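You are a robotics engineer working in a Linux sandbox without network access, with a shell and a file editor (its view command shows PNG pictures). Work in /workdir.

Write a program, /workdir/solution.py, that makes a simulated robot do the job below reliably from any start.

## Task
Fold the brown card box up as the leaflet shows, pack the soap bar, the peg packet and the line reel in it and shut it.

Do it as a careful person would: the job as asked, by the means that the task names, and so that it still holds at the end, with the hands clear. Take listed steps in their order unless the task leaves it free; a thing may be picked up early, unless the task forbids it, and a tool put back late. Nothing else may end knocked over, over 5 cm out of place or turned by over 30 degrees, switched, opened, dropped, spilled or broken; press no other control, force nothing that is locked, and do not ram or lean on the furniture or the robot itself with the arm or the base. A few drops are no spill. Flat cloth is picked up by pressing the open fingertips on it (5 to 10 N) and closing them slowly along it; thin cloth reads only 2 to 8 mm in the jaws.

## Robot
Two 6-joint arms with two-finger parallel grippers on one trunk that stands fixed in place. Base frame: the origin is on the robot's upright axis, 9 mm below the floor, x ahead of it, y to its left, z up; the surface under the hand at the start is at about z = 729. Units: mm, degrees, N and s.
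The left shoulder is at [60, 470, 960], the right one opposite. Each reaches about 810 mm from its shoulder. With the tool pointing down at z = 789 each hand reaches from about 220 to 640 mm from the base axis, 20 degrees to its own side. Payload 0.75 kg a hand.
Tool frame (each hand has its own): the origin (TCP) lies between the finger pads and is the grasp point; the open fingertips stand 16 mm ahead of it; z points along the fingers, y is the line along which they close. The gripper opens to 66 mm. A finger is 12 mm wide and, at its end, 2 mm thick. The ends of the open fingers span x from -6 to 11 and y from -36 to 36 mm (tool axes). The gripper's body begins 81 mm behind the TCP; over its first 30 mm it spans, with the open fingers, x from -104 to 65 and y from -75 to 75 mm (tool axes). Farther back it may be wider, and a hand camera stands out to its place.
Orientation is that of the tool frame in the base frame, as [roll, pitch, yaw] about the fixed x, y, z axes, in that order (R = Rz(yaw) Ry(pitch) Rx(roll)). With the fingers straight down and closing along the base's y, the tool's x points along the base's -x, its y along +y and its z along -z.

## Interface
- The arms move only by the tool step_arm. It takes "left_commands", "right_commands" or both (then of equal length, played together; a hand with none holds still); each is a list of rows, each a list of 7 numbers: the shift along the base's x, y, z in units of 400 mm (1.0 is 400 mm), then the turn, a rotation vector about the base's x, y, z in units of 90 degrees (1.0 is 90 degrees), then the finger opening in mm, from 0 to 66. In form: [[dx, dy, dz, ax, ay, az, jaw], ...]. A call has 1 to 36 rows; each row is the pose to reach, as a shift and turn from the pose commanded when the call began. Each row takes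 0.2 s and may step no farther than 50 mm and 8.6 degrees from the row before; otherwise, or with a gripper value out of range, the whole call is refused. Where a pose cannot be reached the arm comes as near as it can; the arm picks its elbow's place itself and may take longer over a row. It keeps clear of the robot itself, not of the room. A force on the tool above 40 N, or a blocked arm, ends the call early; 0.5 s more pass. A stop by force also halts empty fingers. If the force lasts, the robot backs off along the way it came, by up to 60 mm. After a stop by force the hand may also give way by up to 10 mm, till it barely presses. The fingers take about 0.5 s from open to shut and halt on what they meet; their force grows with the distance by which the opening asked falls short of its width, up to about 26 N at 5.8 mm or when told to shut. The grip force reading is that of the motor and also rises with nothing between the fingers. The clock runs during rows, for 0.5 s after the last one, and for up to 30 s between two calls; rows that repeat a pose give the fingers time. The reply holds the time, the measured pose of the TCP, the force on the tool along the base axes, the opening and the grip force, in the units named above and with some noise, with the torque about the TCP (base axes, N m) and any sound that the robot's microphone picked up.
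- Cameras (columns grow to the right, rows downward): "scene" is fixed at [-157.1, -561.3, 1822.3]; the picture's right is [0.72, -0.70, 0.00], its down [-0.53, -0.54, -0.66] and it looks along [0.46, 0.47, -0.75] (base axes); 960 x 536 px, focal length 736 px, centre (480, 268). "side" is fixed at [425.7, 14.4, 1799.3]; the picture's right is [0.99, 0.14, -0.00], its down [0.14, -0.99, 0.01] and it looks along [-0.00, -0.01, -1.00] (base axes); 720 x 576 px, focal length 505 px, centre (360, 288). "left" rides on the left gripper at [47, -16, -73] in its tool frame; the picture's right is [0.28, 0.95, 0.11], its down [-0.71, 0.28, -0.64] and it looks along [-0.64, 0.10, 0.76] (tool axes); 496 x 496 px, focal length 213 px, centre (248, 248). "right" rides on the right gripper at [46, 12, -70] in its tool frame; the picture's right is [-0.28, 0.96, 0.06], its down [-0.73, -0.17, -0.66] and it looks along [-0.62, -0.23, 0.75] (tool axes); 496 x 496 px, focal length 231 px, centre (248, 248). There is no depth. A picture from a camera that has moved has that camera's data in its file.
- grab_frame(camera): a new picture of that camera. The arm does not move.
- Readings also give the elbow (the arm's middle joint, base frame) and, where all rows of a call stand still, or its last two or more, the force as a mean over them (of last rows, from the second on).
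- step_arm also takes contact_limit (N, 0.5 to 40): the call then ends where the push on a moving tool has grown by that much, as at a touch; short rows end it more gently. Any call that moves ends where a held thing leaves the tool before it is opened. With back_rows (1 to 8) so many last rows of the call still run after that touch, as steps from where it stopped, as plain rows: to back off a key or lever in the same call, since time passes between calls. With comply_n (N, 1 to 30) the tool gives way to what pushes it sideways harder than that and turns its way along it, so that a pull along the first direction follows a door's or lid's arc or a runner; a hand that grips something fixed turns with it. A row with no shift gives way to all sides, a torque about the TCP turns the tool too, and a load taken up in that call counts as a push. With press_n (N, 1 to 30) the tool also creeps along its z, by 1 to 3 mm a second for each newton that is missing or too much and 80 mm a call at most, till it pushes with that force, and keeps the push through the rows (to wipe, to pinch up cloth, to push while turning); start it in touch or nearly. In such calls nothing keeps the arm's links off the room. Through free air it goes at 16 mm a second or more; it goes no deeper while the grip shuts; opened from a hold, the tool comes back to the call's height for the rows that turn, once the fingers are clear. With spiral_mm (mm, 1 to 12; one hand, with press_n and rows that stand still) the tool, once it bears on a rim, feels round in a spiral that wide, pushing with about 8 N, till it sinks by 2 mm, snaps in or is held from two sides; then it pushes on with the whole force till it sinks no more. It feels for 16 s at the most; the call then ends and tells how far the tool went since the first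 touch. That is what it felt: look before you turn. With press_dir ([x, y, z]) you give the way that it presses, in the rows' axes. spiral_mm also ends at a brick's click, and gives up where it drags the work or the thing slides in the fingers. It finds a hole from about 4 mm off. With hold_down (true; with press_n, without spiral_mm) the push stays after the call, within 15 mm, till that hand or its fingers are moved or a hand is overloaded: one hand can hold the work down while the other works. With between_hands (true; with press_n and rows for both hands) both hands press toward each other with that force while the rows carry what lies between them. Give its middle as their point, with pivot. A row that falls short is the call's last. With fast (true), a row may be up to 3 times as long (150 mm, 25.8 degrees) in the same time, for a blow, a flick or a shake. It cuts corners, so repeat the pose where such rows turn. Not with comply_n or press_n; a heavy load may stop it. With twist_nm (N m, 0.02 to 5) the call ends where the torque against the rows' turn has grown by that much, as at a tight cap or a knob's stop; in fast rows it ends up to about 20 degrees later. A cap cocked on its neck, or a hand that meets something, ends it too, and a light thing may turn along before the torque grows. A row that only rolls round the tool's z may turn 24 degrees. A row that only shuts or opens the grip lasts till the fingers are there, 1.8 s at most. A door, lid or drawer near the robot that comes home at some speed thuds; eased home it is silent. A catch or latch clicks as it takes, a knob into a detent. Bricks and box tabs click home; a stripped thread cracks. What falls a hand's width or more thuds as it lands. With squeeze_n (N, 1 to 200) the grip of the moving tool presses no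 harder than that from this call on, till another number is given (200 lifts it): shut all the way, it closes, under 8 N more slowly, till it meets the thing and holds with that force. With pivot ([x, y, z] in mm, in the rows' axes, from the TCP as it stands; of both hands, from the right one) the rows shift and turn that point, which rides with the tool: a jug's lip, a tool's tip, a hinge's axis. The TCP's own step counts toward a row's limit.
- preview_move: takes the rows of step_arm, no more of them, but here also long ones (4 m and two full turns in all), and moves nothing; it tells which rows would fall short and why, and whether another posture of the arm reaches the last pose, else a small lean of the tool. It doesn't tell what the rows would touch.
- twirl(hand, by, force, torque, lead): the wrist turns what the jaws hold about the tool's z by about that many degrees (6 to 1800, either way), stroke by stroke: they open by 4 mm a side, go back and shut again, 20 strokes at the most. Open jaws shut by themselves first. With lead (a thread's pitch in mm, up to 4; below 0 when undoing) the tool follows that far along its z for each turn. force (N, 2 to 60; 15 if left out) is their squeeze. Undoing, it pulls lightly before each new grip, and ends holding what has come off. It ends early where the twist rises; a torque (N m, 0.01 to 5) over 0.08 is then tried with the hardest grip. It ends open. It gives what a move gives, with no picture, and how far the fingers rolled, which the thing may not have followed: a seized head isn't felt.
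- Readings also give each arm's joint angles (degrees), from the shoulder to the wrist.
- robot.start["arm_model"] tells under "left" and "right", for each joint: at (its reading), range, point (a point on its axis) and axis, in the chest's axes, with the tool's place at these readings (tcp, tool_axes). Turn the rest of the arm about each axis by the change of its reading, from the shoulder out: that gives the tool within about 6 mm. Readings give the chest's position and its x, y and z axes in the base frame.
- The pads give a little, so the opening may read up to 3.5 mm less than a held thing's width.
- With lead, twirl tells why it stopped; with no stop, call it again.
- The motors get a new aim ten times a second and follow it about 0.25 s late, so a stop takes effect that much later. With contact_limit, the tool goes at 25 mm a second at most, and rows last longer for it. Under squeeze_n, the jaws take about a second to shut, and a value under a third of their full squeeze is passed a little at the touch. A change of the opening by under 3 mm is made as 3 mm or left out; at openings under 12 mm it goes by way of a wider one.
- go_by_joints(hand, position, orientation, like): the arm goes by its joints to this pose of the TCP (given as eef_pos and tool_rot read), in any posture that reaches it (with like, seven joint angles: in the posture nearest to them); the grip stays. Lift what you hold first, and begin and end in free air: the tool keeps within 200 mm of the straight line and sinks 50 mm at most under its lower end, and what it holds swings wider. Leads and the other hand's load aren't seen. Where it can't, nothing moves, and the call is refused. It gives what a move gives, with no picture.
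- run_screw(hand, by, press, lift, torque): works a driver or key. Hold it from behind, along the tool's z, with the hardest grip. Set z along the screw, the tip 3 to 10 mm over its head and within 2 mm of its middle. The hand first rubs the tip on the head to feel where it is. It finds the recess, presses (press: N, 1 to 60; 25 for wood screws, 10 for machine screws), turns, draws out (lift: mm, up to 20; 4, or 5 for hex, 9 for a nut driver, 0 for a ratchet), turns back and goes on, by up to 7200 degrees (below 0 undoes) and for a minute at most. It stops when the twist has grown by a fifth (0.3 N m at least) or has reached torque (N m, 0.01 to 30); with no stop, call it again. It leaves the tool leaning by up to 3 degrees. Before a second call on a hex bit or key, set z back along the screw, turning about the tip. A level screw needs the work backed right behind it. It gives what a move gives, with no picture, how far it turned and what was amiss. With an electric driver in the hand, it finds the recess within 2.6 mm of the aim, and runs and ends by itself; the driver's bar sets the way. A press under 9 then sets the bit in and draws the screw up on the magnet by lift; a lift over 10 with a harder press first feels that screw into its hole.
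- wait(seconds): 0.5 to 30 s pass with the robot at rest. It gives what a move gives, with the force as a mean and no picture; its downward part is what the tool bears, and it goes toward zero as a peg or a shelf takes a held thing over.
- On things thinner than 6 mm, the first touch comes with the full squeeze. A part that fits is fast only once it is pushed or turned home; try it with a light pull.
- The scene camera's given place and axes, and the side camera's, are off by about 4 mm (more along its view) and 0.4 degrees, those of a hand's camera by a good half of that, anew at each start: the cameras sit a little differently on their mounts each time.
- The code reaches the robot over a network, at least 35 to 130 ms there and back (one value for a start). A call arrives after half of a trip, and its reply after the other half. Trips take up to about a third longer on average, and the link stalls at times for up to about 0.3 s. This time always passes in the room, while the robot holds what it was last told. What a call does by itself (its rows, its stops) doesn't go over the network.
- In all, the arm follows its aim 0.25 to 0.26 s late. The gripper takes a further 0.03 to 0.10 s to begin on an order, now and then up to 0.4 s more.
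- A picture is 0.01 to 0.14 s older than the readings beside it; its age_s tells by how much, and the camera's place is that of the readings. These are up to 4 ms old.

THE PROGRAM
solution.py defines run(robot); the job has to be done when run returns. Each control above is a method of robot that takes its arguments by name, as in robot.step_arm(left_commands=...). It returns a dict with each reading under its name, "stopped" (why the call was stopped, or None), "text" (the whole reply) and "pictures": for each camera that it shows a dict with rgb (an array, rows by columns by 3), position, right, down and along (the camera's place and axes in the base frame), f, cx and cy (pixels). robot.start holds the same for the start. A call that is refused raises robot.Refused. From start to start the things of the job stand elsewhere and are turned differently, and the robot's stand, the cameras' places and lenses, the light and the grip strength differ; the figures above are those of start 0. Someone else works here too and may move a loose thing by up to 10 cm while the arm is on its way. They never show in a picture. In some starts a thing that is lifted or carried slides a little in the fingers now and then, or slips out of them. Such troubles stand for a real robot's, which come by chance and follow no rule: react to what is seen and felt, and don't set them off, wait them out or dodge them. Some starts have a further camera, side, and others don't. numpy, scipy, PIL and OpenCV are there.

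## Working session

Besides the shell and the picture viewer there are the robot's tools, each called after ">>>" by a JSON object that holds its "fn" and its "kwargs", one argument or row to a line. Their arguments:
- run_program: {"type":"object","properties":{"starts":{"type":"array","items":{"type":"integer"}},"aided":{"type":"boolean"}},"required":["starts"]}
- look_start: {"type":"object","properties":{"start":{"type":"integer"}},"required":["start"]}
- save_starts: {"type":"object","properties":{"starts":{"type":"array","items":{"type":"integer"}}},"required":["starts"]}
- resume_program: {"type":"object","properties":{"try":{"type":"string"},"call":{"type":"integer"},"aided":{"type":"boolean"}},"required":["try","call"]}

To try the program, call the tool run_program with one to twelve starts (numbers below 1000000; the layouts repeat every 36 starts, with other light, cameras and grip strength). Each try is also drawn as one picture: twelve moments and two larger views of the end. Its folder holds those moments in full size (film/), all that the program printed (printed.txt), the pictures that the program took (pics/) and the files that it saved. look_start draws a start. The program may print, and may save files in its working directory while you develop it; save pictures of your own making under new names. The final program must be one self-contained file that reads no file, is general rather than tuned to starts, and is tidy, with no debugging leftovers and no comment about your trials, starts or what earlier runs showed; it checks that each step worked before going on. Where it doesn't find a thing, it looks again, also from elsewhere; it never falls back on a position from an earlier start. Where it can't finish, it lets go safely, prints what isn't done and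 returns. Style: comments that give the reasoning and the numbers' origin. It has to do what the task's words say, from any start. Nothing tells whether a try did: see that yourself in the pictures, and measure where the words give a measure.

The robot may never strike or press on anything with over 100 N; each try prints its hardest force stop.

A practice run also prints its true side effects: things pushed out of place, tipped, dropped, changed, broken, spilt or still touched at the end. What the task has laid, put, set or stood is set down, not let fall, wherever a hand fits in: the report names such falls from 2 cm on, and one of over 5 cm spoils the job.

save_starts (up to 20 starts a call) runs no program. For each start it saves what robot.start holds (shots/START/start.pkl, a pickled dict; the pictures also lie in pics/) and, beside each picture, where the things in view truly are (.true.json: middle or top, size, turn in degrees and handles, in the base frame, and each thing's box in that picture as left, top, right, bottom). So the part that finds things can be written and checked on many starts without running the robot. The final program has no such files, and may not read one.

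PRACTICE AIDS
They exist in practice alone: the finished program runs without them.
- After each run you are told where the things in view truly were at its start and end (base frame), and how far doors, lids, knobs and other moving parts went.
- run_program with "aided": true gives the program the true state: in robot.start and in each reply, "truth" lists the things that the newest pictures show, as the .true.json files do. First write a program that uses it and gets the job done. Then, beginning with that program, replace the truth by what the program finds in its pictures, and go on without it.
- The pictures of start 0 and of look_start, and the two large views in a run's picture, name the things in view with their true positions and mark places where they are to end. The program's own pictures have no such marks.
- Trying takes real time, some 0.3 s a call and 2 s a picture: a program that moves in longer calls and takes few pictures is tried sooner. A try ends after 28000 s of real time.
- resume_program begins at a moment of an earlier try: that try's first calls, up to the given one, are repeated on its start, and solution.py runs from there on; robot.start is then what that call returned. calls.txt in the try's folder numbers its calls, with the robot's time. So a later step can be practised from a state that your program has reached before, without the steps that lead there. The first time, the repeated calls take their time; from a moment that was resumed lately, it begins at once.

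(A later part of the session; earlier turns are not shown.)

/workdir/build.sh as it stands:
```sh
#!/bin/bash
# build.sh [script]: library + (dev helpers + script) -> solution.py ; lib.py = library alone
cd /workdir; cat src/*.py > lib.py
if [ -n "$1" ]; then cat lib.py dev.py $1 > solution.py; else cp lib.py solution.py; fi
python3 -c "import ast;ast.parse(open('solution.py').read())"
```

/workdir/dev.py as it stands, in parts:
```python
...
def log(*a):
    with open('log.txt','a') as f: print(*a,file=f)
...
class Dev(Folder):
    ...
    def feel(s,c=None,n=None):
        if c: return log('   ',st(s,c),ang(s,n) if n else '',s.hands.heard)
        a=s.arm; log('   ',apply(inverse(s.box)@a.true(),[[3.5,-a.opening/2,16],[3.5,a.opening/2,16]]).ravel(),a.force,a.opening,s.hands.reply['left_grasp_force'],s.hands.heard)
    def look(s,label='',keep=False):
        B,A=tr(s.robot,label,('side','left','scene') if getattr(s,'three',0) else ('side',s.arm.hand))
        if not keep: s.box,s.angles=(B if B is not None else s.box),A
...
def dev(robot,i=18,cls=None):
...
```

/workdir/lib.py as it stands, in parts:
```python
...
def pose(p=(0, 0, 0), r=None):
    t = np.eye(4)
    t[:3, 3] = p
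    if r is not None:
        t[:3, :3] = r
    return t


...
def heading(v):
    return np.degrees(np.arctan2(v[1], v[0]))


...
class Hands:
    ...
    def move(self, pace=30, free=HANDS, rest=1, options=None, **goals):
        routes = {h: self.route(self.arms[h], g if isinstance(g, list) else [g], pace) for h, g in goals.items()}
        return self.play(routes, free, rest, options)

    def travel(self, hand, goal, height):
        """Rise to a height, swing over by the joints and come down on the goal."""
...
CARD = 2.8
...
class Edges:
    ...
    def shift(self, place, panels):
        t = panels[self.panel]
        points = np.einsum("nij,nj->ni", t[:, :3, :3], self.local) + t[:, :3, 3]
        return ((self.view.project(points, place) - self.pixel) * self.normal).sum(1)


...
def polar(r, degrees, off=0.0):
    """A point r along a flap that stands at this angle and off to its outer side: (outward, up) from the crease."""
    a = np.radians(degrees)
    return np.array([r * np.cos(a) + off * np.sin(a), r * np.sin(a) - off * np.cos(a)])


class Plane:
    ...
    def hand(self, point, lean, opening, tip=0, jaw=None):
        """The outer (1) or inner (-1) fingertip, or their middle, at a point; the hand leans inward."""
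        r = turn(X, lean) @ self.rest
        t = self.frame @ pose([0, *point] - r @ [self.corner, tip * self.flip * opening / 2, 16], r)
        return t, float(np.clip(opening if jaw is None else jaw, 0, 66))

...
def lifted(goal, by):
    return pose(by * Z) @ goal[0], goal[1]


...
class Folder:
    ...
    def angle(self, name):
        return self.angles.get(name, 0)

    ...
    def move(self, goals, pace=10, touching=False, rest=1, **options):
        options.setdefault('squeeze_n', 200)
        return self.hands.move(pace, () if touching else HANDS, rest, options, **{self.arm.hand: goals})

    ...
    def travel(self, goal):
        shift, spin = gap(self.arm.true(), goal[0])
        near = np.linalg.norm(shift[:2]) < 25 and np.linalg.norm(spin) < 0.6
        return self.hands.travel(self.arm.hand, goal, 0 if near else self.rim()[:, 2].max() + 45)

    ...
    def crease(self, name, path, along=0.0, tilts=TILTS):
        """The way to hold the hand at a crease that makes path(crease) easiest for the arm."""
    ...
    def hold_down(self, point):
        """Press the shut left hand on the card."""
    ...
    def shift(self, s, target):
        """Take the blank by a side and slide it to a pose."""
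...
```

```bash
cd /workdir; cat src/c_model.py; cat x/f1.py; cat x/g6.py
```

```text
# ---------------------------------------------------------------- the blank

CARD = 2.8
HALF_U, HALF_V, WALL = 96.6, 89.1, 51.1
EAR_V = 85.7


def mirrored(half):
    return half + [(-u, v) for u, v in half[::-1]]


def die_cut():
    """name: (parent, point of the crease, its axis, outline), in the flat blank's frame."""
    cut = {
        "base": (None, (0, 0), X, mirrored([(96.6, -89.1), (96.6, 89.1)])),
        "front": ("base", (0, -89.1), -X, mirrored([(98, -140.2), (98, -96), (96.6, -89.1)])),
        "top": ("front", (0, -140.2), -X, mirrored([(93.5, -147), (93.5, -140.2)])),
        "inner": ("top", (0, -147), -X, mirrored([(36, -196.7), (38, -200), (70, -200), (72, -196.7), (91, -196.7), (93.5, -147)])),
        "back": ("base", (0, 89.1), X, mirrored([(96.6, 89.1), (96.6, 140.2)])),
        "lid": ("back", (0, 140.2), X, mirrored([(92.1, 140.2), (92.1, 308.6)])),
        "flap": ("lid", (0, 308.6), X, mirrored([(87.5, 308.6), (75.4, 351)])),
    }
    for s in (-1, 1):
        cut["side", s] = ("base", (s * 96.6, 0), -s * Y, [(s * u, v) for u, v in [(96.6, -85.7), (147.7, -85.7), (147.7, 85.7), (96.6, 85.7)]])
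        cut["wing", s] = ("lid", (s * 92.1, 224), -s * Y, [(s * u, v) for u, v in [(92.1, 146), (103, 149), (113, 156.5), (122, 167), (135, 193), (135, 284.8), (92.1, 301.5)]])
        for e in (-1, 1):
            cut["ear", s, e] = (("side", s), (s * 122, e * 85.7), e * X, [(s * u, e * v) for u, v in [(99.7, 85.7), (146, 85.7), (146, 125.5), (136, 145 - 0.7 * e), (99.7, 145 - 0.7 * e)]])
    return cut


CUT = die_cut()
PANELS = list(CUT)
SLOTS = [[(s * 36, -85.0), (s * 72, -85.0), (s * 72, -79.8), (s * 36, -79.8)] for s in (-1, 1)]


def inside(outline, points):
    """Which of the points (n by 2) lie in a polygon."""
    a = np.asarray(outline, float)
    b = np.roll(a, -1, 0)
    u, v = points[:, :1], points[:, 1:2]
    cross = (a[:, 1] > v) != (b[:, 1] > v)
    at = a[:, 0] + (v - a[:, 1]) * (b[:, 0] - a[:, 0]) / (b[:, 1] - a[:, 1] + 1e-12)
    return (cross & (u < at)).sum(1) % 2 == 1


def edge_samples(spacing=7):
    """Points on the cut edges and creases: panel number, place, outward normal, is it a crease."""
    rows = []
    for k, name in enumerate(PANELS):
        _, point, axis, outline = CUT[name]
        for ring in [outline] + (SLOTS if name == "base" else []):
            ring, hole = np.array(ring, float), ring is not outline
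            for a, b in zip(ring, np.roll(ring, -1, 0)):
                n = int(np.linalg.norm(b - a) / spacing)
                if n == 0:
                    continue
                places = a + (b - a) * ((np.arange(n) + 0.5) / n)[:, None]
                out = unit([b[1] - a[1], a[0] - b[0]])
                if inside(ring, places[:1] + 0.1 * out)[0] != hole:
                    out = -out
                for p in places:
                    beyond = [other for other in PANELS if other != name and inside(CUT[other][3], (p + 0.3 * out)[None])[0]]
                    if not beyond or beyond[0] == CUT[name][0]:
                        rows.append((k, *p, 0, *out, 0, bool(beyond)))
    rows = np.array(rows)
    return rows[:, 0].astype(int), rows[:, 1:4], rows[:, 4:7], rows[:, 7] > 0


EDGE_PANEL, EDGE_PLACE, EDGE_OUT, EDGE_CREASE = edge_samples()


def frames(angles):
    """Pose of each panel in the box's frame, for crease angles given by name."""
    out = {None: np.eye(4)}
    for name, (parent, point, axis, _) in CUT.items():
        angle = angles.get(name, 0)
        out[name] = out[parent] @ about(np.array([*point, 0.0]), axis, angle) if angle else out[parent]
    return out


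# ---------------------------------------------------------------- pictures

class View:
    def __init__(self, picture):
        self.rgb = np.ascontiguousarray(picture["rgb"])
        u, _, v = np.linalg.svd(np.array([picture["right"], picture["down"], picture["along"]], float).T)
        self.given = pose(picture["position"], u @ v)
        self.place = self.given.copy()
        self.f, self.centre = picture["f"], np.array([picture["cx"], picture["cy"]]) - 0.5
        r, g, b = cv2.split(np.log(self.rgb.astype(np.float32) + 12))
        self.tones = cv2.merge([(r + g + b) / 3, r - g, (r + g) / 2 - b])
        light = cv2.GaussianBlur(self.rgb[..., 0], (0, 0), 1)
        dark = (light < 0.36 * np.percentile(light, 85)).astype(np.uint8)
        self.dark = cv2.dilate(cv2.morphologyEx(dark, cv2.MORPH_OPEN, np.ones((7, 7), np.uint8)), np.ones((7, 7), np.uint8))

    def project(self, points, place=None):
        p = apply(inverse(self.place if place is None else place), points)
        return self.centre + self.f * p[..., :2] / np.maximum(p[..., 2:], 5)

    def cast(self, pixels, z):
        """Where the pixels' rays meet the level plane at height z."""
        pixels = np.asarray(pixels, float)
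        rays = np.concatenate([(pixels - self.centre) / self.f, np.ones_like(pixels[..., :1])], -1) @ self.place[:3, :3].T
        return self.place[:3, 3] + rays * (z - self.place[2, 3]) / np.minimum(rays[..., 2:], -1e-3)


def sample(image, pixels, outside=0):
    flat = pixels.reshape(len(pixels), -1, 2).astype(np.float32)
    got = cv2.remap(image, flat[..., 0], flat[..., 1], cv2.INTER_LINEAR, borderMode=cv2.BORDER_CONSTANT, borderValue=outside)
    return got.reshape(pixels.shape[:-1] + image.shape[2:])


def hidden(points, eye, panels, own=None):
    """Which points a panel hides from the eye."""
    out = np.zeros(len(points), bool)
    for k, name in enumerate(PANELS):
        back = inverse(panels[k])
        e, p = apply(back, eye), apply(back, points)
        test = np.flatnonzero((p[:, 2] * np.sign(e[2]) < -0.5) & (own != k))
        hit = p[test] + (e - p[test]) * (p[test, 2] / (p[test, 2] - e[2]))[:, None]
        out[test] |= inside(CUT[name][3], hit)
    return out


def panel_poses(box, angles):
    f = frames(angles)
    return np.array([box @ f[name] for name in PANELS])


class Edges:
    """The box's edges that a view should show, and how well the picture backs each at each sideways offset."""

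    def __init__(self, view, place, panels, reach, skip=()):
        eye = place[:3, 3]
        t = panels[EDGE_PANEL]
        mid = np.einsum("nij,nj->ni", t[:, :3, :3], EDGE_PLACE) + t[:, :3, 3]
        out, up = np.einsum("nij,nj->ni", t[:, :3, :3], EDGE_OUT), t[:, :3, 2]
        sight = unit(eye - mid)
        face = np.sign((sight * up).sum(1))
        pixel = view.project(mid, place)
        along = view.project(mid + np.cross(up, out), place) - pixel
        scale = np.linalg.norm(along, axis=1) + 1e-9
        along /= scale[:, None]
        normal = along[:, ::-1] * [1, -1]
        across = ((view.project(mid + out, place) - pixel) * normal).sum(1)
        thick = abs(((view.project(mid + up, place) - pixel) * normal).sum(1)) * CARD
        parent = panels[[PANELS.index(CUT[n][0] or n) for n in PANELS]][EDGE_PANEL][:, :3, 2]
        bent = EDGE_CREASE & ((parent * up).sum(1) < 0.94)
        rim = ~EDGE_CREASE & ((sight * out).sum(1) > 0) & (thick > 0.35)
        lift = np.where(rim, 0, face * CARD / 2)
        self.local = EDGE_PLACE + lift[:, None] * Z
        pixel = view.project(mid + up * lift[:, None], place)
        size = view.rgb.shape[1::-1]
        keep = (apply(inverse(place), mid)[:, 2] > 25) & (pixel > 3).all(1) & (pixel < np.subtract(size, 4)).all(1)
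        keep &= ~np.isin(EDGE_PANEL, [PANELS.index(n) for n in skip])
        keep &= ~EDGE_CREASE | bent | ((abs(across) > 0.3) & (face > 0))
        keep[keep] = ~hidden((mid + 2 * sight)[keep], eye, panels, EDGE_PANEL[keep])
        keep &= sample(view.dark, pixel[None], 1)[0] == 0
        self.index = np.flatnonzero(keep)
        self.view, self.reach = view, reach
        self.local, self.panel, self.pixel, self.normal = self.local[keep], EDGE_PANEL[keep], pixel[keep], normal[keep]
        self.weight = np.clip(scale[keep] * 7 / 6, 0.3, 1)
        self.offsets = np.arange(-reach, reach + 1.0)
        if not keep.any():
            self.score = np.zeros((0, len(self.offsets)))
            return
        rim, bent, crease = rim[keep], bent[keep], EDGE_CREASE[keep]
        span = np.arange(-reach - 9, reach + 10.0)
        run = np.linspace(-1, 1, 7) * np.clip(3.5 * scale[keep], 3, 7)[:, None]
        grid = self.pixel[:, None, None] + span[:, None, None] * self.normal[:, None, None] + run[:, None, :, None] * along[keep][:, None, None]
        profile = sample(view.tones, grid).mean(2)
        blind = ndimage.maximum_filter1d(sample(view.dark, grid, 1).max(2), 5, 1) > 0
        slope = ndimage.gaussian_filter1d(profile, 1.2, 1, order=1)
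        step = np.sqrt(((slope / [0.016, 0.0045, 0.008]) ** 2).sum(2))
        width = np.where(crease, 1.7 * abs(across[keep]), 0.5 * thick[keep])
        ridge = np.zeros_like(step)
        sigmas = np.array([1.0, 1.5, 2.2, 3.2])
        nearest = abs(np.log(width[:, None] / sigmas + 1e-9)).argmin(1)
        for k, sigma in enumerate(sigmas):
            line = profile[nearest == k, :, 0]
            smooth = ndimage.gaussian_filter1d(line, 0.7 * sigma, 1)
            d = int(round(2.2 * sigma))
            left, right = np.roll(smooth, d, 1) - smooth, np.roll(smooth, -d, 1) - smooth
            ridge[nearest == k] = np.maximum(0, np.minimum((left + right) / 2, 2 * np.minimum(left, right)))
        raw = np.where((crease & ~bent)[:, None], ridge / 0.022, np.where(rim[:, None], np.maximum(ridge / 0.04, np.minimum(0.6 * step, 1.5 + 0.02 * step)), step))
        raw = ndimage.gaussian_filter1d(raw, 0.6, 1)
        score = raw ** 2 / (raw ** 2 + 3) * (raw / (ndimage.maximum_filter1d(raw, 7, 1) + 1e-6)) ** 4
        self.score = np.where(blind, 0.1, score)[:, 9:-9]

    def shift(self, place, panels):
        t = panels[self.panel]
        points = np.einsum("nij,nj->ni", t[:, :3, :3], self.local) + t[:, :3, 3]
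        return ((self.view.project(points, place) - self.pixel) * self.normal).sum(1)


def align(views, scene, spread, skip=(), search=True, x=None):
    """Fit numbers x (prior: zero, give or take spread) so that the edges of scene(x) lie on those in the views.

    scene(x) gives the cameras' poses and the panels' poses.
    """
    spread = np.asarray(spread, float)
    n = len(spread)
    x = np.zeros(n) if x is None else np.asarray(x) / spread
    rng = np.random.default_rng(0)
    for reach in (36, 10, 6) if search else (10, 6):
        places, panels = scene(x * spread)
        edges = [Edges(v, p, panels, reach, skip) for v, p in zip(views, places)]
        columns = []
        for k in range(n):
            places, panels = scene((x + 0.01 * np.eye(n)[k]) * spread)
            columns.append(np.concatenate([e.shift(p, panels) for e, p in zip(edges, places)]) / 0.01)
        jac = np.array(columns).T
        score, weight = np.concatenate([e.score for e in edges]), np.concatenate([e.weight for e in edges])
        if len(score) < 10:
            return x * spread, np.diag(spread ** 2), 0.0
        offsets, rows = edges[0].offsets, np.arange(len(score))
        d = np.zeros(n)
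        if reach > 10:
            crowd = rng.normal(size=(600, n))
            crowd[0] = 0
            for blur in (6, 6, 4, 4, 2.5, 2.5, 1.5, 1.5):
                soft = ndimage.gaussian_filter1d(score, blur, 1, mode="nearest") * blur ** 0.5
                soft = (soft - soft.mean(1, keepdims=True)) * weight[:, None]
                soft[:, [0, -1]] = 0
                at = np.clip(np.rint(crowd @ jac.T).astype(int) + reach, 0, 2 * reach)
                merit = soft[rows, at].sum(1) - 0.25 * ((x + crowd) ** 2).sum(1)
                best = crowd[np.argsort(-merit)[:30]]
                shape = np.linalg.cholesky(np.linalg.inv(n * jac.T @ jac / len(jac) / blur ** 2 + 4 * np.eye(n)))
                crowd = np.r_[best, np.repeat(best, 15, 0) + rng.normal(size=(450, n)) @ shape.T]
            d = best[0]
        for sigma in {36: (3, 2.5, 2, 2), 10: (3, 2.5, 2, 2, 1.5, 1.5), 6: (1.5, 1.5, 1.2, 1.2, 1.2, 1.2)}[reach]:
            near = score * np.exp(-0.5 * ((offsets - (jac @ d)[:, None]) / sigma) ** 2)
            total = near.sum(1)
            trust = 0.5 * weight * total ** 2 / (total ** 2 + 0.3) / sigma ** 2
            info = jac.T @ (jac * trust[:, None]) + np.eye(n)
            d = np.linalg.solve(info, jac.T @ (trust * (near @ offsets) / (total + 1e-9)) - x)
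        x = x + d
    support = (weight * np.minimum(total, 1)).sum() / (weight.sum() + 5)
    return x * spread, np.linalg.inv(info) * np.outer(spread, spread), support


def nudge(t, x, centre=None):
    """Pose t shifted by x[:3] (mm) and turned by x[3:6] (degrees, base axes) about a centre."""
    centre = t[:3, 3] if centre is None else centre
    r = rot(np.radians(x[3:6]))
    return pose(centre + x[:3] - r @ centre, r) @ t


def main(robot):
    J=dev(robot); J.look('begin')
    if J.fake:
        J.box=pose([345,195,720],turn(Z,5)); J.look=lambda *a,**k:0; J.angles={('side',1):82,('side',-1):82,'front':50,'top':80,**{('ear',s,e):80 for s in (1,-1) for e in (1,-1)}}
    else: J.shift(1,pose([345,195,J.box[2,3]],turn(Z,5)))
    J.tuck()
def main(robot):
    J=dev(robot); J.look('begin')
    if J.fake:
        J.box=pose([392,380,720]); J.look=lambda *a,**k:0; J.angles={('side',1):89,('side',-1):89,'front':52,'top':80,**{('ear',s,e):85 for s in (1,-1) for e in (1,-1)}}
    def two(c,a,b,d=0,jaw=None):
        a,b=np.array(a,float)-[d,0],np.array(b,float)-[d,0]
        return c.hand(a,heading(b-a),np.linalg.norm(b-a),-1,jaw)
    def push(c,o,z): return two(c,(o-32,z),(o,z-19))
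    c=J.crease('front',lambda c:[push(c,40,70),push(c,0,52),two(c,(-10,10),(0,11),20)])
    J.travel(push(c,38,85)); J.move([push(c,36,54)]); J.feel(c,'front')
    for o,z in ((25,53),(15,53),(5,52.5),(-3,52),(-9,51),(-15,49),(-19,46)):
        J.move([push(c,o,z)],5,True); J.feel(c,'front')
    J.look('up')
    c.frame=Crease(J.box,J.angles,'front').frame
    for slope,r,lean in ((200,28,-25),(215,33,-15),(230,38,-5),(245,42,5)):
        a=np.array([-6.8,51])+polar(r,slope,CARD/2); b=np.array([1.5,a[1]+(1.5-a[0])*np.tan(np.radians(lean))])
        J.move([two(c,a,b)],5,True); J.feel(c,'front')
    for k in range(2): J.move([c.hand([-4,12],6,0)]*4,5,True); J.feel(c,'front')
    J.move([c.hand([-4,12],0,13)]*4,5,True); J.feel(c,'front')
    J.look('squeezed',keep=True)
    J.move([c.hand([-4,15],0,66)]*2+[c.hand([-4,90],0,66)]); J.look('free')
```

```bash
cd /workdir; cat runs/075_start18/log.txt | cut -c1-170; ls runs/075_start18; ls runs/075_start18/film; cat shots/18/pics/*side.true.json | head -c 3500
```

```text
resumed 757_78_53_155 [757.   78.4  53.5 154.6]
401 begin [391.8 380.1 719.8] yaw -0.5 tilt 0 front=51.8 top=79.5 inner=6.3 s-=88.7 e--=86.3 e-+=85.1 s+=88.4 e+-=86.1 e++=82.7
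  # crease s+ 0.3 (0, 1)
408 shifted [345.3 191.  719.7] yaw 5.2 tilt 0 front=48.2 top=72.3 inner=4.9 s-=88.7 e--=85.9 e-+=85.1 s+=91.9 e+-=88.5 e++=82.7
  # crease front 11.7 (10, -1)
    in -16.8,66.1 out 34.2,24.2 (35.3) F [-5.8 -8.9  3.4] o 66.0 g 0.0 48 72 5 89 92 86 88 
    in -27.8,70.2 out 22.9,28.0 (50.7) F [ -6.3 -11.3   4.3] o 66.0 g 0.1 52 72 5 89 92 86 89 
    in -33.3,72.7 out 17.6,30.6 (60.1) F [ -6.2 -12.    3.6] o 66.0 g 0.1 62 72 5 88 92 87 89 
    in -39.2,75.1 out 11.7,33.1 (70.5) F [ -6.7 -13.6   3.4] o 66.0 g 0.0 72 72 5 88 92 88 89 
    in -44.8,76.1 out 6.0,34.1 (80.0) F [ -6.7 -13.5   4.4] o 66.0 g 0.0 82 72 5 88 92 89 89 
    in -41.0,65.5 out 4.7,34.2 (82.2) F [ -8.2 -15.3   3.2] o 55.4 g 1.5 84 76 5 88 92 89 90 
    in -36.7,57.9 out 2.3,35.7 (86.3) F [ -7.6 -15.    3.4] o 44.9 g 0.1 89 77 8 88 92 ? 90 
    in -30.1,52.7 out 2.1,38.0 (86.8) F [ -7.4 -18.    6.1] o 35.4 g 4.3 88 78 16 88 92 ? 90 
    in -27.2,45.4 out 0.8,33.8 (88.6) F [ -8.4 -16.7   6.1] o 30.3 g 0.4 90 98 9 90 91 ? 90 
    in -24.9,43.2 out 0.3,33.7 (89.5) F [-12.  -22.8  12. ] o 26.9 g 4.9 90 99 16 90 91 ? 90 
    in -25.1,41.8 out -0.5,32.8 (90.8) F [-12.1 -25.7  16.5] o 26.2 g 7.7 90 99 19 90 91 ? 90 
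    in -23.8,36.8 out -1.1,28.9 (92.1) F [-11.  -26.9  18.1] o 24.1 g 10.8 90 99 36 90 91 ? 90 
    in -19.4,31.6 out -3.4,25.8 (97.5) F [ 9.7 17.4  1.2] o 17.0 g 32.6 90 98 59 90 91 ? 90 
442 tucked [345.8 196.  719.8] yaw 5.4 tilt 0 front=88.8 top=97.6 inner=61.7 s-=90.4 e--=85.9? e-+=85.1 s+=91.3 e+-=89.6 e++=82.7
445 free [344.1 191.2 719.8] yaw 4.9 tilt 0 front=52.2 top=79.2 inner=34.3 s-=90.4 e--=85.9? e-+=85.1 s+=91.2 e+-=88.3 e++=82.7
calls.txt
film
film.png
log.txt
pics
printed.txt
solution.py
t001_side_begin.png
t002_left_begin.png
t003_side_shifted.png
t004_left_shifted.png
t005_side_tucked.png
t006_right_tucked.png
t007_side_free.png
t008_right_free.png
00_554s.png
01_615s.png
02_687s.png
03_728s.png
04_787s.png
05_789s.png
06_791s.png
07_794s.png
08_796s.png
09_797s.png
10_799s.png
11_818s.png
{"time_s": 0.0, "things": [{"name": "brown card box", "centre": [392.0, 46.0, 720.0], "size": [193.0, 178.0, 3.0], "yaw": -4.0, "tilt": 0, "foot_top_z": [718.0, 721.0], "box": [318, 257, 427, 376]}, {"name": "soap bar", "centre": [319.0, -212.0, 734.0], "size": [82.0, 51.0, 23.0], "yaw": 91.0, "tilt": 0, "foot_top_z": [722.0, 745.0], "box": [202, 256, 251, 286]}, {"name": "brown card box inside", "top": [392.0, 48.0, 721.0], "size": [166.0, 141.0], "yaw": -4.0}, {"name": "peg packet", "centre": [422.0, -238.0, 734.0], "size": [80.0, 39.0, 23.0], "yaw": -42.0, "tilt": 0, "foot_top_z": [722.0, 746.0], "box": [184, 305, 234, 354]}, {"name": "line reel", "centre": [489.0, -291.0, 734.0], "size": [55.0, 55.0, 23.0], "yaw": 123.0, "tilt": 0, "foot_top_z": [722.0, 745.0], "box": [160, 351, 194, 384]}, {"name": "small white tray", "centre": [406.0, -248.0, 725.0], "size": [140.0, 303.0, 13.0], "yaw": -103.0, "tilt": 0, "foot_top_z": [718.0, 731.0], "box": [144, 229, 264, 414]},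 {"name": "brown card box inner wall", "centre": [381.0, -126.0, 720.0], "handles": [[379.0, -143.0, 720.0]], "moves": "turns", "axis": [-1.0, 0.07, 0.0], "pivot": [382.0, -101.0, 720.0], "now": -0.0, "shut_open": [90.0, 0.0], "box": [257, 255, 295, 362]}, {"name": "brown card box left side", "centre": [270.0, 54.0, 720.0], "moves": "turns", "axis": [0.07, 1.0, 0.0], "pivot": [296.0, 52.0, 720.0], "now": 0.0, "shut_open": [90.0, 0.0], "box": [329, 229, 382, 258]}, {"name": "brown card box wall top", "centre": [382.0, -97.0, 720.0], "moves": "turns", "axis": [-1.0, 0.07, 0.0], "pivot": [383.0, -94.0, 720.0], "now": -0.0, "shut_open": [90.0, 0.0], "box": [285, 256, 299, 363]}, {"name": "brown card box back wall", "centre": [399.0, 161.0, 720.0], "moves": "turns", "axis": [1.0, -0.07, 0.0], "pivot": [398.0, 135.0, 720.0], "now": -0.0, "shut_open": [90.0, 0.0], "box": [420, 268, 458, 378]}, {"name": "brown card box left back ear", "centre": [278.0, 168.0, 720.0], "handles": [[289.0, 189.0, 720.0]], "moves": "turns", "axis": [1.0, -0.07, 0.0], "pivot": [275.0, 140.0, 720.0], "now": 0.0, "shut_open": [90.0, 0.0], "box": [440, 240, 461, 267]}, {"name": "brown card box front wall", "centre": [384.0, -69.0, 720.0], "moves": "turns", "axis": [-1.0, 0.07, 0.0], "pivot": [386.0, -43.0, 720.0], "now": -0.0, "shut_open": [90.0, 0.0], "box": [288, 254, 328, 367]}, {"name": "brown card box left front ear", "centre": [263.0, -61.0, 720.0], "handles": [[271.0, -84.0, 720.0]], "moves": "turns", "axis": [-1.0, 0.07, 0.0], "pivot": [264.0, -31.0, 720.0], "now": -0.0, "shut_open": [90.0, 0.0], "box": [296, 228, 332, 256]}, {"name": "brown card box right side", "centre": [514.0, 38.0, 720.0], "moves": "turns", "axis": [-0.07, -1.0, 0.0], "pivot": [488.0, 40.0, 720.0], "now": 0.0, "shut_open":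 [90.0, 0.0], "box": [316, 367, 419, 405]}, {"name": "brown card box right front ear", "centre": [506.0, -77.0, 720.0], "handles": [[500.0, -99.0, 720.0]], "moves": "turns", "axis": [-1.0, 0.07, 0.0], "pivot": [509.0, -48.0, 720.0], "now": -0.0, "shut_open": [90.0, 0.0], "box": [283, 366, 320, 395]}, {"name": "brown card box right back ear", "centre": [521.0, 152.0, 720.0], "handles": [[518.0, 174.0, 720.0]], "moves": "turns", "axis": [1.0, -0.07, 0.0], "pivot": [520.0, 124.0, 720.0], "now": 0.0, "shut_open": [90.0, 0.0], "box": [416, 378, 451, 406]}]}
```

```bash
cd /workdir; cat runs/076_start18/log.txt | cut -c1-170; cat runs/054_start18/log.txt | cut -c1-150 | tail -32; cat runs/074_start18/log.txt | cut -c1-150 | grep -v "# crease" | tail -32
```

```text
resumed 757_78_53_155 [757.   78.4  53.5 154.6]
401 begin [391.9 380.1 719.9] yaw -0.5 tilt 0 front=51.8 top=79.5 inner=6.3 s-=88.7 e-+=85.1 s+=88.4 e++=82.7
  # crease front 0.4 (0, -1)
    in 4.1,56.0 out 36.1,37.2 (45.9) F [ 1.7 -1.3  4.4] o 37.1 g 0.2 46 100 7 89 88 86 ? 
    in -4.9,56.4 out 27.1,37.6 (54.2) F [ 7.4 -8.5 -2.3] o 37.1 g 0.3 47 99 7 89 88 86 ? 
    in -15.3,56.2 out 16.6,37.4 (66.0) F [ 6.6 -7.3 -3.9] o 37.1 g 0.5 47 100 7 89 88 86 ? 
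    in -24.4,55.7 out 7.6,36.9 (78.4) F [ 6.1 -6.8 -1.7] o 37.1 g 0.1 46 100 7 89 88 86 ? 
    in -32.4,54.4 out -0.4,35.6 (90.7) F [ 7.3 -8.1 -2.1] o 37.1 g 0.2 44 102 7 89 88 86 ? 
    in -38.2,53.7 out -6.2,35.0 (100.0) F [ 6.4 -8.5 -2.3] o 37.1 g 0.4 43 103 7 89 88 86 ? 
    in -43.9,52.5 out -11.9,33.8 (109.4) F [ 7.3 -7.7 -0.5] o 37.1 g 0.2 42 105 8 89 88 86 ? 
    in -48.3,50.0 out -16.3,31.3 (117.5) F [ 1.1 -4.4  8. ] o 37.1 g 0.1 38 108 8 89 89 86 ? 
420 up [392.8 436.3 719.9] yaw -0.4 tilt 0 front=37.8 top=108.4 inner=7.8 s-=88.8 e--=85.9 e-+=85.1 s+=89.0 e++=82.7
    in -28.2,49.6 out 5.5,34.1 (80.8) F [ 6.  -7.9  2.9] o 37.1 g 0.0 40 110 8 90 90 90 ? 
    in -28.2,49.3 out 8.1,40.0 (78.6) F [-3.4 -6.2 21.3] o 37.4 g 2.0 40 110 8 90 90 90 ? 
    in -21.1,46.4 out 12.8,44.3 (73.9) F [-1.1 -8.6 24.4] o 34.0 g 0.1 38 111 8 91 91 88 ? 
    in -24.0,15.4 out 2.1,17.7 (83.1) F [ 1.  -1.2  4. ] o 26.2 g 0.0 9 103 7 91 91 86 85 
    in -4.1,12.5 out -4.1,12.5 (107.9) F [-6.2  2.2  4. ] o 0.0 g 24.9 18 80 6 91 91 86 85 
    in -4.0,12.5 out -4.0,12.5 (107.5) F [-6.1  2.2  4.2] o 0.0 g 25.6 18 80 6 91 91 86 85 
    in -10.0,12.4 out 3.3,12.4 (75.0) F [-6.8  3.   3.1] o 13.3 g 0.0 20 80 6 91 91 86 85 
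436 squeezed [402.4 512.1 720. ] yaw -3.0 tilt 0 front=19.5 top=80.5 inner=6.4 s-=91.0 e--=85.8 e-+=85.1 s+=90.7 e+-=85.0 e++=82.6
439 free [402.2 527.3 719.8] yaw -3.0 tilt 0 front=22.8 top=80.6 inner=6.4 s-=90.8 e--=85.7 e-+=85.1 s+=90.5 e+-=85.0 e++=82.6
resumed 693_80_53_154 [692.7  80.3  52.9 154.4]
371 begin [405.1 378.1 719.8] yaw -3.0 tilt 0 front=63.6 top=0.9 inner=73.5 s-=66.8 e--=87.6 e-+=77.7 s+=65.6 e+-=87.5 e++=79.1
  # crease s- 5.1 (-18, -1)
378 shifted [391.  353.2 719.9] yaw -5.8 tilt 0 front=58.1 inner=73.5 s-=84.1 e--=87.6 e-+=77.7 s+=65.7 e+-=87.3 e++=79.1
  # crease s+ 0.5 (0, 1)
385 shifted [380.  356.  719.8] yaw -5.2 tilt 0 front=58.1 inner=73.5 s-=84.0 e--=87.5 e-+=77.7 s+=81.7 e+-=87.5 e++=79.1
  # crease front 4.0 (0, 1)
    in 26.9,64.4 out 35.2,45.7 (52.4) F [  6.6 -11.4  -7.2] o 20.4 g 0.1 [58.1, -0.4, 73.5] 
    in 3.8,63.6 out 15.6,46.9 (71.7) F [ 6.4 -8.2 -5.5] o 20.4 g 0.0 [62.7, -0.0, 77.7] 
    in -7.2,63.0 out 7.5,48.9 (81.2) F [ 6.8 -8.7 -5.3] o 20.4 g 0.3 [63.4, 0.4, 83.8] 
    in -18.8,61.5 out -1.6,50.6 (91.8) F [ 6.  -6.5 -3.9] o 20.4 g 0.4 [65.8, 0.9, 91.2] 
    in -27.4,60.9 out -9.1,51.8 (100.0) F [ 5.7 -7.5 -4. ] o 20.4 g 0.9 [68.9, 1.2, 94.1] 
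    in -36.0,59.6 out -16.9,52.4 (107.8) F [ 6.1 -6.4 -3.1] o 20.4 g 0.4 [74.4, 1.4, 98.4] 
    in -44.5,56.7 out -24.8,51.4 (115.7) F [ 7.2 -5.9 -2.7] o 20.4 g 0.2 [82.8, 1.8, 102.8] 
    in -48.3,53.2 out -28.2,49.6 (119.6) F [ 4.7 -4.3  1.4] o 20.4 g 0.1 [86.4, 2.8, 109.8] 
    in -50.5,45.2 out -30.2,43.3 (124.9) F [ 6.2 -4.7  1.3] o 20.4 g 0.6 [90.0, 4.7, 125.4] 
    in -52.0,35.8 out -30.9,35.0 (131.4) F [-2.4  1.2 17.8] o 21.1 g 5.1 [90.4, 16.3, 126.7] 
    in -50.9,25.2 out -30.2,25.3 (140.0) F [ 0.6 -0.3 16.7] o 20.7 g 7.5 [90.5, 29.7, 125.4] 
    in -38.9,20.9 out -30.7,20.9 (145.7) F [-2.4  4.6 12.1] o 8.2 g 31.6 [90.6, 55.4, 123.4] 
412 tucked [384.  387.  720.1] yaw -5.4 tilt 0 front=90.6 top=56.7 inner=122.6 s-=87.5 e--=90.0 e-+=77.7 s+=87.5 e+-=90.0 e++=79.0
    in -38.9,20.4 out -30.7,20.4 (146.3) F [ 0.8  2.7 30.9] o 8.2 g 31.8 [90.5, 59.0, 120.4] 
417 free [380.1 386.8 719.7] yaw -5.8 tilt 0 front=67.3 top=27.8 inner=86.7 s-=86.0 e--=86.7 e-+=77.7 s+=86.0 e+-=86.7 e++=79.0
resumed 559_71_48_162 [559.   71.5  47.9 162.3]
296 begin [421.  328.7 719.7] yaw 2.0 tilt 0 front=0.7 s-=86.0 e--=86.0 e-+=85.9 s+=83.8 e+-=85.1 e++=83.3
303 shifted [400.8 319.  719.9] yaw -0.2 tilt 0 s-=91.4 e--=85.9 e-+=85.8 s+=83.8 e+-=85.1 e++=83.3
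310 shifted [398.7 321.9 719.8] yaw -0.2 tilt 0 s-=91.4 e--=85.9 e-+=85.8 s+=91.9 e+-=85.1 e++=83.3
  # -3.2
    in -2.3,0.8 out 55.2,-2.0 (-2.1) F [ 6.7 -8.9 15.1] o 57.5 g 8.0  
    in -4.2,2.2 out 28.1,36.8 (52.6) F [ 5.1 -5.  14.5] o 47.3 g 0.0 -0 4 -1 
324 free [393.5 328.6 719.8] yaw -0.2 tilt 0 top=3.4 inner=-1.3 s-=91.3 e--=85.8 e-+=85.8 s+=91.8 e+-=85.0 e++=83.3
  # -3.0
    in -0.8,1.3 out 55.2,-1.4 (-1.5) F [ 3.2 -5.9 15.6] o 56.1 g 8.6  
    in -1.0,3.7 out 33.6,41.6 (51.1) F [ 0.5 -7.3 15.5] o 51.3 g 8.2 -0 37 16 
337 free [395.3 335.5 719.8] yaw -0.8 tilt 0 top=16.7 inner=3.4 s-=91.2 e--=85.7 e-+=85.7 s+=91.7 e+-=84.9 e++=83.2
    in -7.6,1.5 out 50.4,-0.6 (-0.6) F [ 1.1 -1.6 16.6] o 58.1 g 5.8  
    in -4.2,3.7 out 27.4,38.4 (54.5) F [ 1.2 -6.9 15.9] o 46.9 g 4.0 -0 55 17 
351 free [395.1 344.  719.7] yaw -0.8 tilt 0 top=28.4 inner=5.3 s-=91.2 e--=85.6 e-+=85.4 s+=91.7 e+-=84.8 e++=82.9
    in -14.3,1.4 out 39.8,-1.0 (-1.5) F [-0.4  1.7 15.8] o 54.1 g 3.8  
    in -13.5,2.8 out 12.5,29.7 (67.1) F [ 3.  -1.3 17. ] o 37.4 g 0.2 -0 89 15 
363 free [392.3 344.3 719.8] yaw -0.6 tilt 0 top=49.6 inner=5.6 s-=91.1 e--=85.5 e-+=85.4 s+=91.6 e+-=84.7 e++=82.9
  # [ 26. 150.  45.  14.]
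    in -23.0,3.0 out -13.5,12.3 (137.6) F [ 3.3 -7.4 14.9] o 13.3 g 0.0 -0 136 12 
376 laid [390.3 351.1 719.8] yaw -0.6 tilt 0 top=80.1 inner=6.3 s-=91.1 e--=85.8 e-+=85.3 s+=91.6 e+-=85.1 e++=82.9
  # -2.9
    in -4.6,1.8 out 50.0,-0.8 (-1.0) F [ 4.  -5.3 13.6] o 54.7 g 6.9  
    in -4.5,3.9 out 28.9,39.8 (54.0) F [ 1.4 -8.2 18.5] o 49.0 g 7.0 48 94 6 89 89 87 86 
389 free [390.  364.6 719.9] yaw -0.9 tilt 0 front=25.2 top=80.6 inner=6.3 s-=89.4 e--=85.9 e-+=85.2 s+=89.1 e+-=85.1 e++=82.8
    in -13.4,1.5 out 43.7,-0.7 (-1.0) F [ 1.7 -2.  18.4] o 57.1 g 9.3  
    in -11.4,3.7 out 16.7,33.8 (63.7) F [-1.  -5.1 18.5] o 41.1 g 7.2 91 80 6 89 88 93 93 
401 free [391.9 380.1 719.8] yaw -0.5 tilt 0 front=51.8 top=79.5 inner=6.3 s-=88.7 e--=86.3 e-+=85.1 s+=88.4 e+-=86.1 e++=82.7
```

```bash
cd /workdir
cat > x/h1.py <<'E'
def main(robot):
    J=dev(robot); J.look('begin')
    if J.fake:
        J.box=pose([330,80,720]); J.look=lambda *a,**k:0; J.angles={('side',1):89,('side',-1):89,'front':50,'top':75,**{('ear',s,e):85 for s in (1,-1) for e in (1,-1)}}
    elif J.box[1,3]>120: J.shift(1,pose([330,80,J.box[2,3]]))
    front=J.angle('front')
    down=J.hold_down((0,110)); J.arm=J.hands.right
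    def two(c,a,b,jaw=None):
        a,b=np.array(a,float),np.array(b,float)
        return c.hand(a,heading(b-a),np.linalg.norm(b-a),-1,jaw)
    push=lambda c,wall,away=0: c.hand(polar(36,wall,CARD/2)+[away,0],-40,66,1)
    def arc(c,slope,r,lean):
        a=np.array([-6.8,50.5])+polar(r,slope,CARD/2)
        return two(c,a,[1.5,a[1]+(1.5-a[0])*np.tan(np.radians(lean))])
    A=((165,36,-32),(180,38,-22),(195,40,-14),(210,42,-7),(225,42,-2),(238,43,2),(247,43,4))
    c=J.crease('front',lambda c:[push(c,front),push(c,89)]+[arc(c,*a) for a in A])
    J.travel(lifted(push(c,front,30),35)); J.move([push(c,front,6)])
    J.move([push(c,w) for w in np.linspace(front,89,8)],20,True); J.feel(c,'front')
    for a in A: J.move([arc(c,*a)],5,True); J.feel(c,'front')
    J.hands.left.push=0*Z; J.hands.move(left=lifted(down,100))
    J.look('astride',keep=True)
    for sq in (8,14,20,200):
        J.move([(arc(c,*A[-1])[0],0)]*5,5,True,squeeze_n=sq); J.feel(c,'front'); log(J.hands.reply['text'][-150:] if 'lick' in J.hands.reply['text'] else '')
    J.look('squeezed',keep=True)
    J.move([(arc(c,*A[-1])[0],14)]*4,5,True); J.feel(c,'front')
    J.move([(arc(c,*A[-1])[0],66)]*2+[c.hand([-4,90],0,66)]); J.look('free')
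E
./build.sh x/h1.py; python3 fake.py 18; cat /tmp/fk/log.txt | cut -c1-120 | tail -22
```

```text
18 ok 20 37
0 begin [391.9  46.  720. ] yaw -3.8 tilt 0 
  # crease front 5.2 (0, -1)
    in -48.5,78.3 out 2.1,35.9 (86.7) F [ 0.3 -0.4 -1.1] o 66.0 g 0.0 -0 -0 -0 0 0 -0 -0 
    in -41.2,61.1 out 1.5,34.4 (87.4) F [ 0.3 -0.4 -1.1] o 50.36386883814749 g 0.0 -0 -0 -0 0 0 -0 -0 
    in -44.8,51.8 out 1.5,33.1 (87.3) F [ 0.3 -0.4 -1.1] o 49.93615858597211 g 0.0 -0 -0 -0 0 0 -0 -0 
    in -45.8,41.4 out 1.5,29.7 (87.0) F [ 0.3 -0.4 -1.1] o 48.74738539377236 g 0.0 -0 -0 -0 0 0 -0 -0 
    in -43.8,30.7 out 1.5,25.1 (86.5) F [ 0.3 -0.4 -1.1] o 45.71381077234075 g 0.0 -0 -0 -0 0 0 -0 -0 
    in -37.4,21.7 out 1.5,20.4 (85.7) F [ 0.3 -0.4 -1.1] o 39.012199481345846 g 0.0 -0 -0 -0 0 0 -0 -0 
    in -30.7,14.7 out 1.5,15.9 (84.4) F [ 0.3 -0.4 -1.1] o 32.29346800481504 g 0.0 -0 -0 -0 0 0 -0 -0 
    in -24.8,11.4 out 1.5,13.3 (83.4) F [ 0.3 -0.4 -1.1] o 26.454587365090642 g 0.0 -0 -0 -0 0 0 -0 -0 
    in -11.7,12.3 out -11.7,12.3 (133.4) F [ 0.3 -0.4 -1.1] o 0.0 g 0.0 -0 -0 -0 0 0 -0 -0 

    in -11.7,12.3 out -11.7,12.3 (133.4) F [ 0.3 -0.4 -1.1] o 0.0 g 0.0 -0 -0 -0 0 0 -0 -0 

    in -11.7,12.3 out -11.7,12.3 (133.4) F [ 0.3 -0.4 -1.1] o 0.0 g 0.0 -0 -0 -0 0 0 -0 -0 

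    in -11.7,12.3 out -11.7,12.3 (133.4) F [ 0.3 -0.4 -1.1] o 0.0 g 0.0 -0 -0 -0 0 0 -0 -0 

    in -18.6,11.9 out -4.7,12.8 (110.0) F [ 0.3 -0.4 -1.1] o 14.0 g 0.0 -0 -0 -0 0 0 -0 -0 
```

>>> {"fn": "resume_program", "kwargs": {
  "try": "075_start18",
  "call": 408,
  "aided": true
}}

```text
start 18: the program ran to its end; ended at 829 s after 48 calls; force stops 0; side effects: none; picture: runs/077_start18/film.png
truly, at the start (base frame, mm): brown card box middle [392.0, 46.0, 720.0], turned -4.0 degrees; soap bar middle [319.0, -212.0, 734.0], turned 91.0 degrees; brown card box inside top [392.0, 48.0, 721.0], turned -4.0 degrees; peg packet middle [422.0, -238.0, 734.0], turned -42.0 degrees; line reel middle [489.0, -291.0, 734.0], turned 123.0 degrees; small white tray middle [406.0, -248.0, 725.0], turned -103.0 degrees; brown card box inner wall middle [381.0, -126.0, 720.0], turned to -0.0 degrees (shut 90.0, open 0.0); brown card box left side middle [270.0, 54.0, 720.0], turned to 0.0 degrees (shut 90.0, open 0.0); brown card box wall top middle [382.0, -97.0, 720.0], turned to -0.0 degrees (shut 90.0, open 0.0); brown card box back wall middle [399.0, 161.0, 720.0], turned to -0.0 degrees (shut 90.0, open 0.0); brown card box left back ear middle [278.0, 168.0, 720.0], turned to 0.0 degrees (shut 90.0, open 0.0); brown card box front wall middle [384.0, -69.0, 720.0], turned to -0.0 degrees (shut 90.0, open 0.0); brown card box left front ear middle [263.0, -61.0, 720.0], turned to -0.0 degrees (shut 90.0, open 0.0); brown card box right side middle [514.0, 38.0, 720.0], turned to 0.0 degrees (shut 90.0, open 0.0); brown card box right front ear middle [506.0, -77.0, 720.0], turned to -0.0 degrees (shut 90.0, open 0.0); brown card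 box right back ear middle [521.0, 152.0, 720.0], turned to 0.0 degrees (shut 90.0, open 0.0)
truly, at the end (base frame, mm): brown card box middle [330.0, 87.0, 720.0], turned 0.0 degrees; soap bar middle [319.0, -212.0, 734.0], turned 91.0 degrees; brown card box inside top [330.0, 88.0, 721.0], turned 0.0 degrees; peg packet middle [422.0, -238.0, 734.0], turned -42.0 degrees; line reel middle [489.0, -291.0, 734.0], turned 123.0 degrees; brown card box wall top middle [330.0, 0.0, 772.0], turned to 76.2 degrees (shut 90.0, open 0.0); brown card box inner wall middle [330.0, 8.0, 748.0], turned to 93.8 degrees (shut 90.0, open 0.0); brown card box front wall middle [330.0, -3.0, 745.0], turned to 88.9 degrees (shut 90.0, open 0.0); brown card box right front ear middle [396.0, 1.0, 745.0], turned to 89.6 degrees (shut 90.0, open 0.0); brown card box right back ear middle [398.0, 176.0, 745.0], turned to 82.6 degrees (shut 90.0, open 0.0); brown card box left back ear middle [263.0, 175.0, 745.0], turned to 85.0 degrees (shut 90.0, open 0.0); brown card box back wall middle [330.0, 201.0, 720.0], turned to 0.0 degrees (shut 90.0, open 0.0); brown card box right side middle [426.0, 86.0, 745.0], turned to 91.5 degrees (shut 90.0, open 0.0); brown card box left side middle [234.0, 87.0, 745.0], turned to 91.4 degrees (shut 90.0, open 0.0); brown card box lid middle [330.0, 311.0, 720.0], turned to -0.0 degrees (shut 90.0, open 0.0); brown card box right lid wing middle [442.0, 314.0, 720.0], turned to 0.1 degrees (shut 90.0, open 0.0)
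truly, parts that move: brown card box inner wall turns from 90 (shut) to 0 (open) degrees: -0 at the start, -0 to 94.1 on the way, 93.8 at the end; brown card box left side turns from 90 (shut) to 0 (open) degrees: 0 at the start, 0 to 91.7 on the way, 91.4 at the end; brown card box wall top turns from 90 (shut) to 0 (open) degrees: -0 at the start, -0 to 98.3 on the way, 76.2 at the end; brown card box back wall turns from 90 (shut) to 0 (open) degrees: -0 at the start, -0 to 0.1 on the way, 0 at the end; brown card box left back ear turns from 90 (shut) to 0 (open) degrees: 0 at the start, 0 to 85.1 on the way, 85 at the end; brown card box front wall turns from 90 (shut) to 0 (open) degrees: -0 at the start, -0 to 89 on the way, 88.9 at the end; brown card box left front ear turns from 90 (shut) to 0 (open) degrees: -0 at the start, -0 to 95.4 on the way, 89.6 at the end; brown card box right side turns from 90 (shut) to 0 (open) degrees: 0 at the start, 0 to 92 on the way, 91.5 at the end
```

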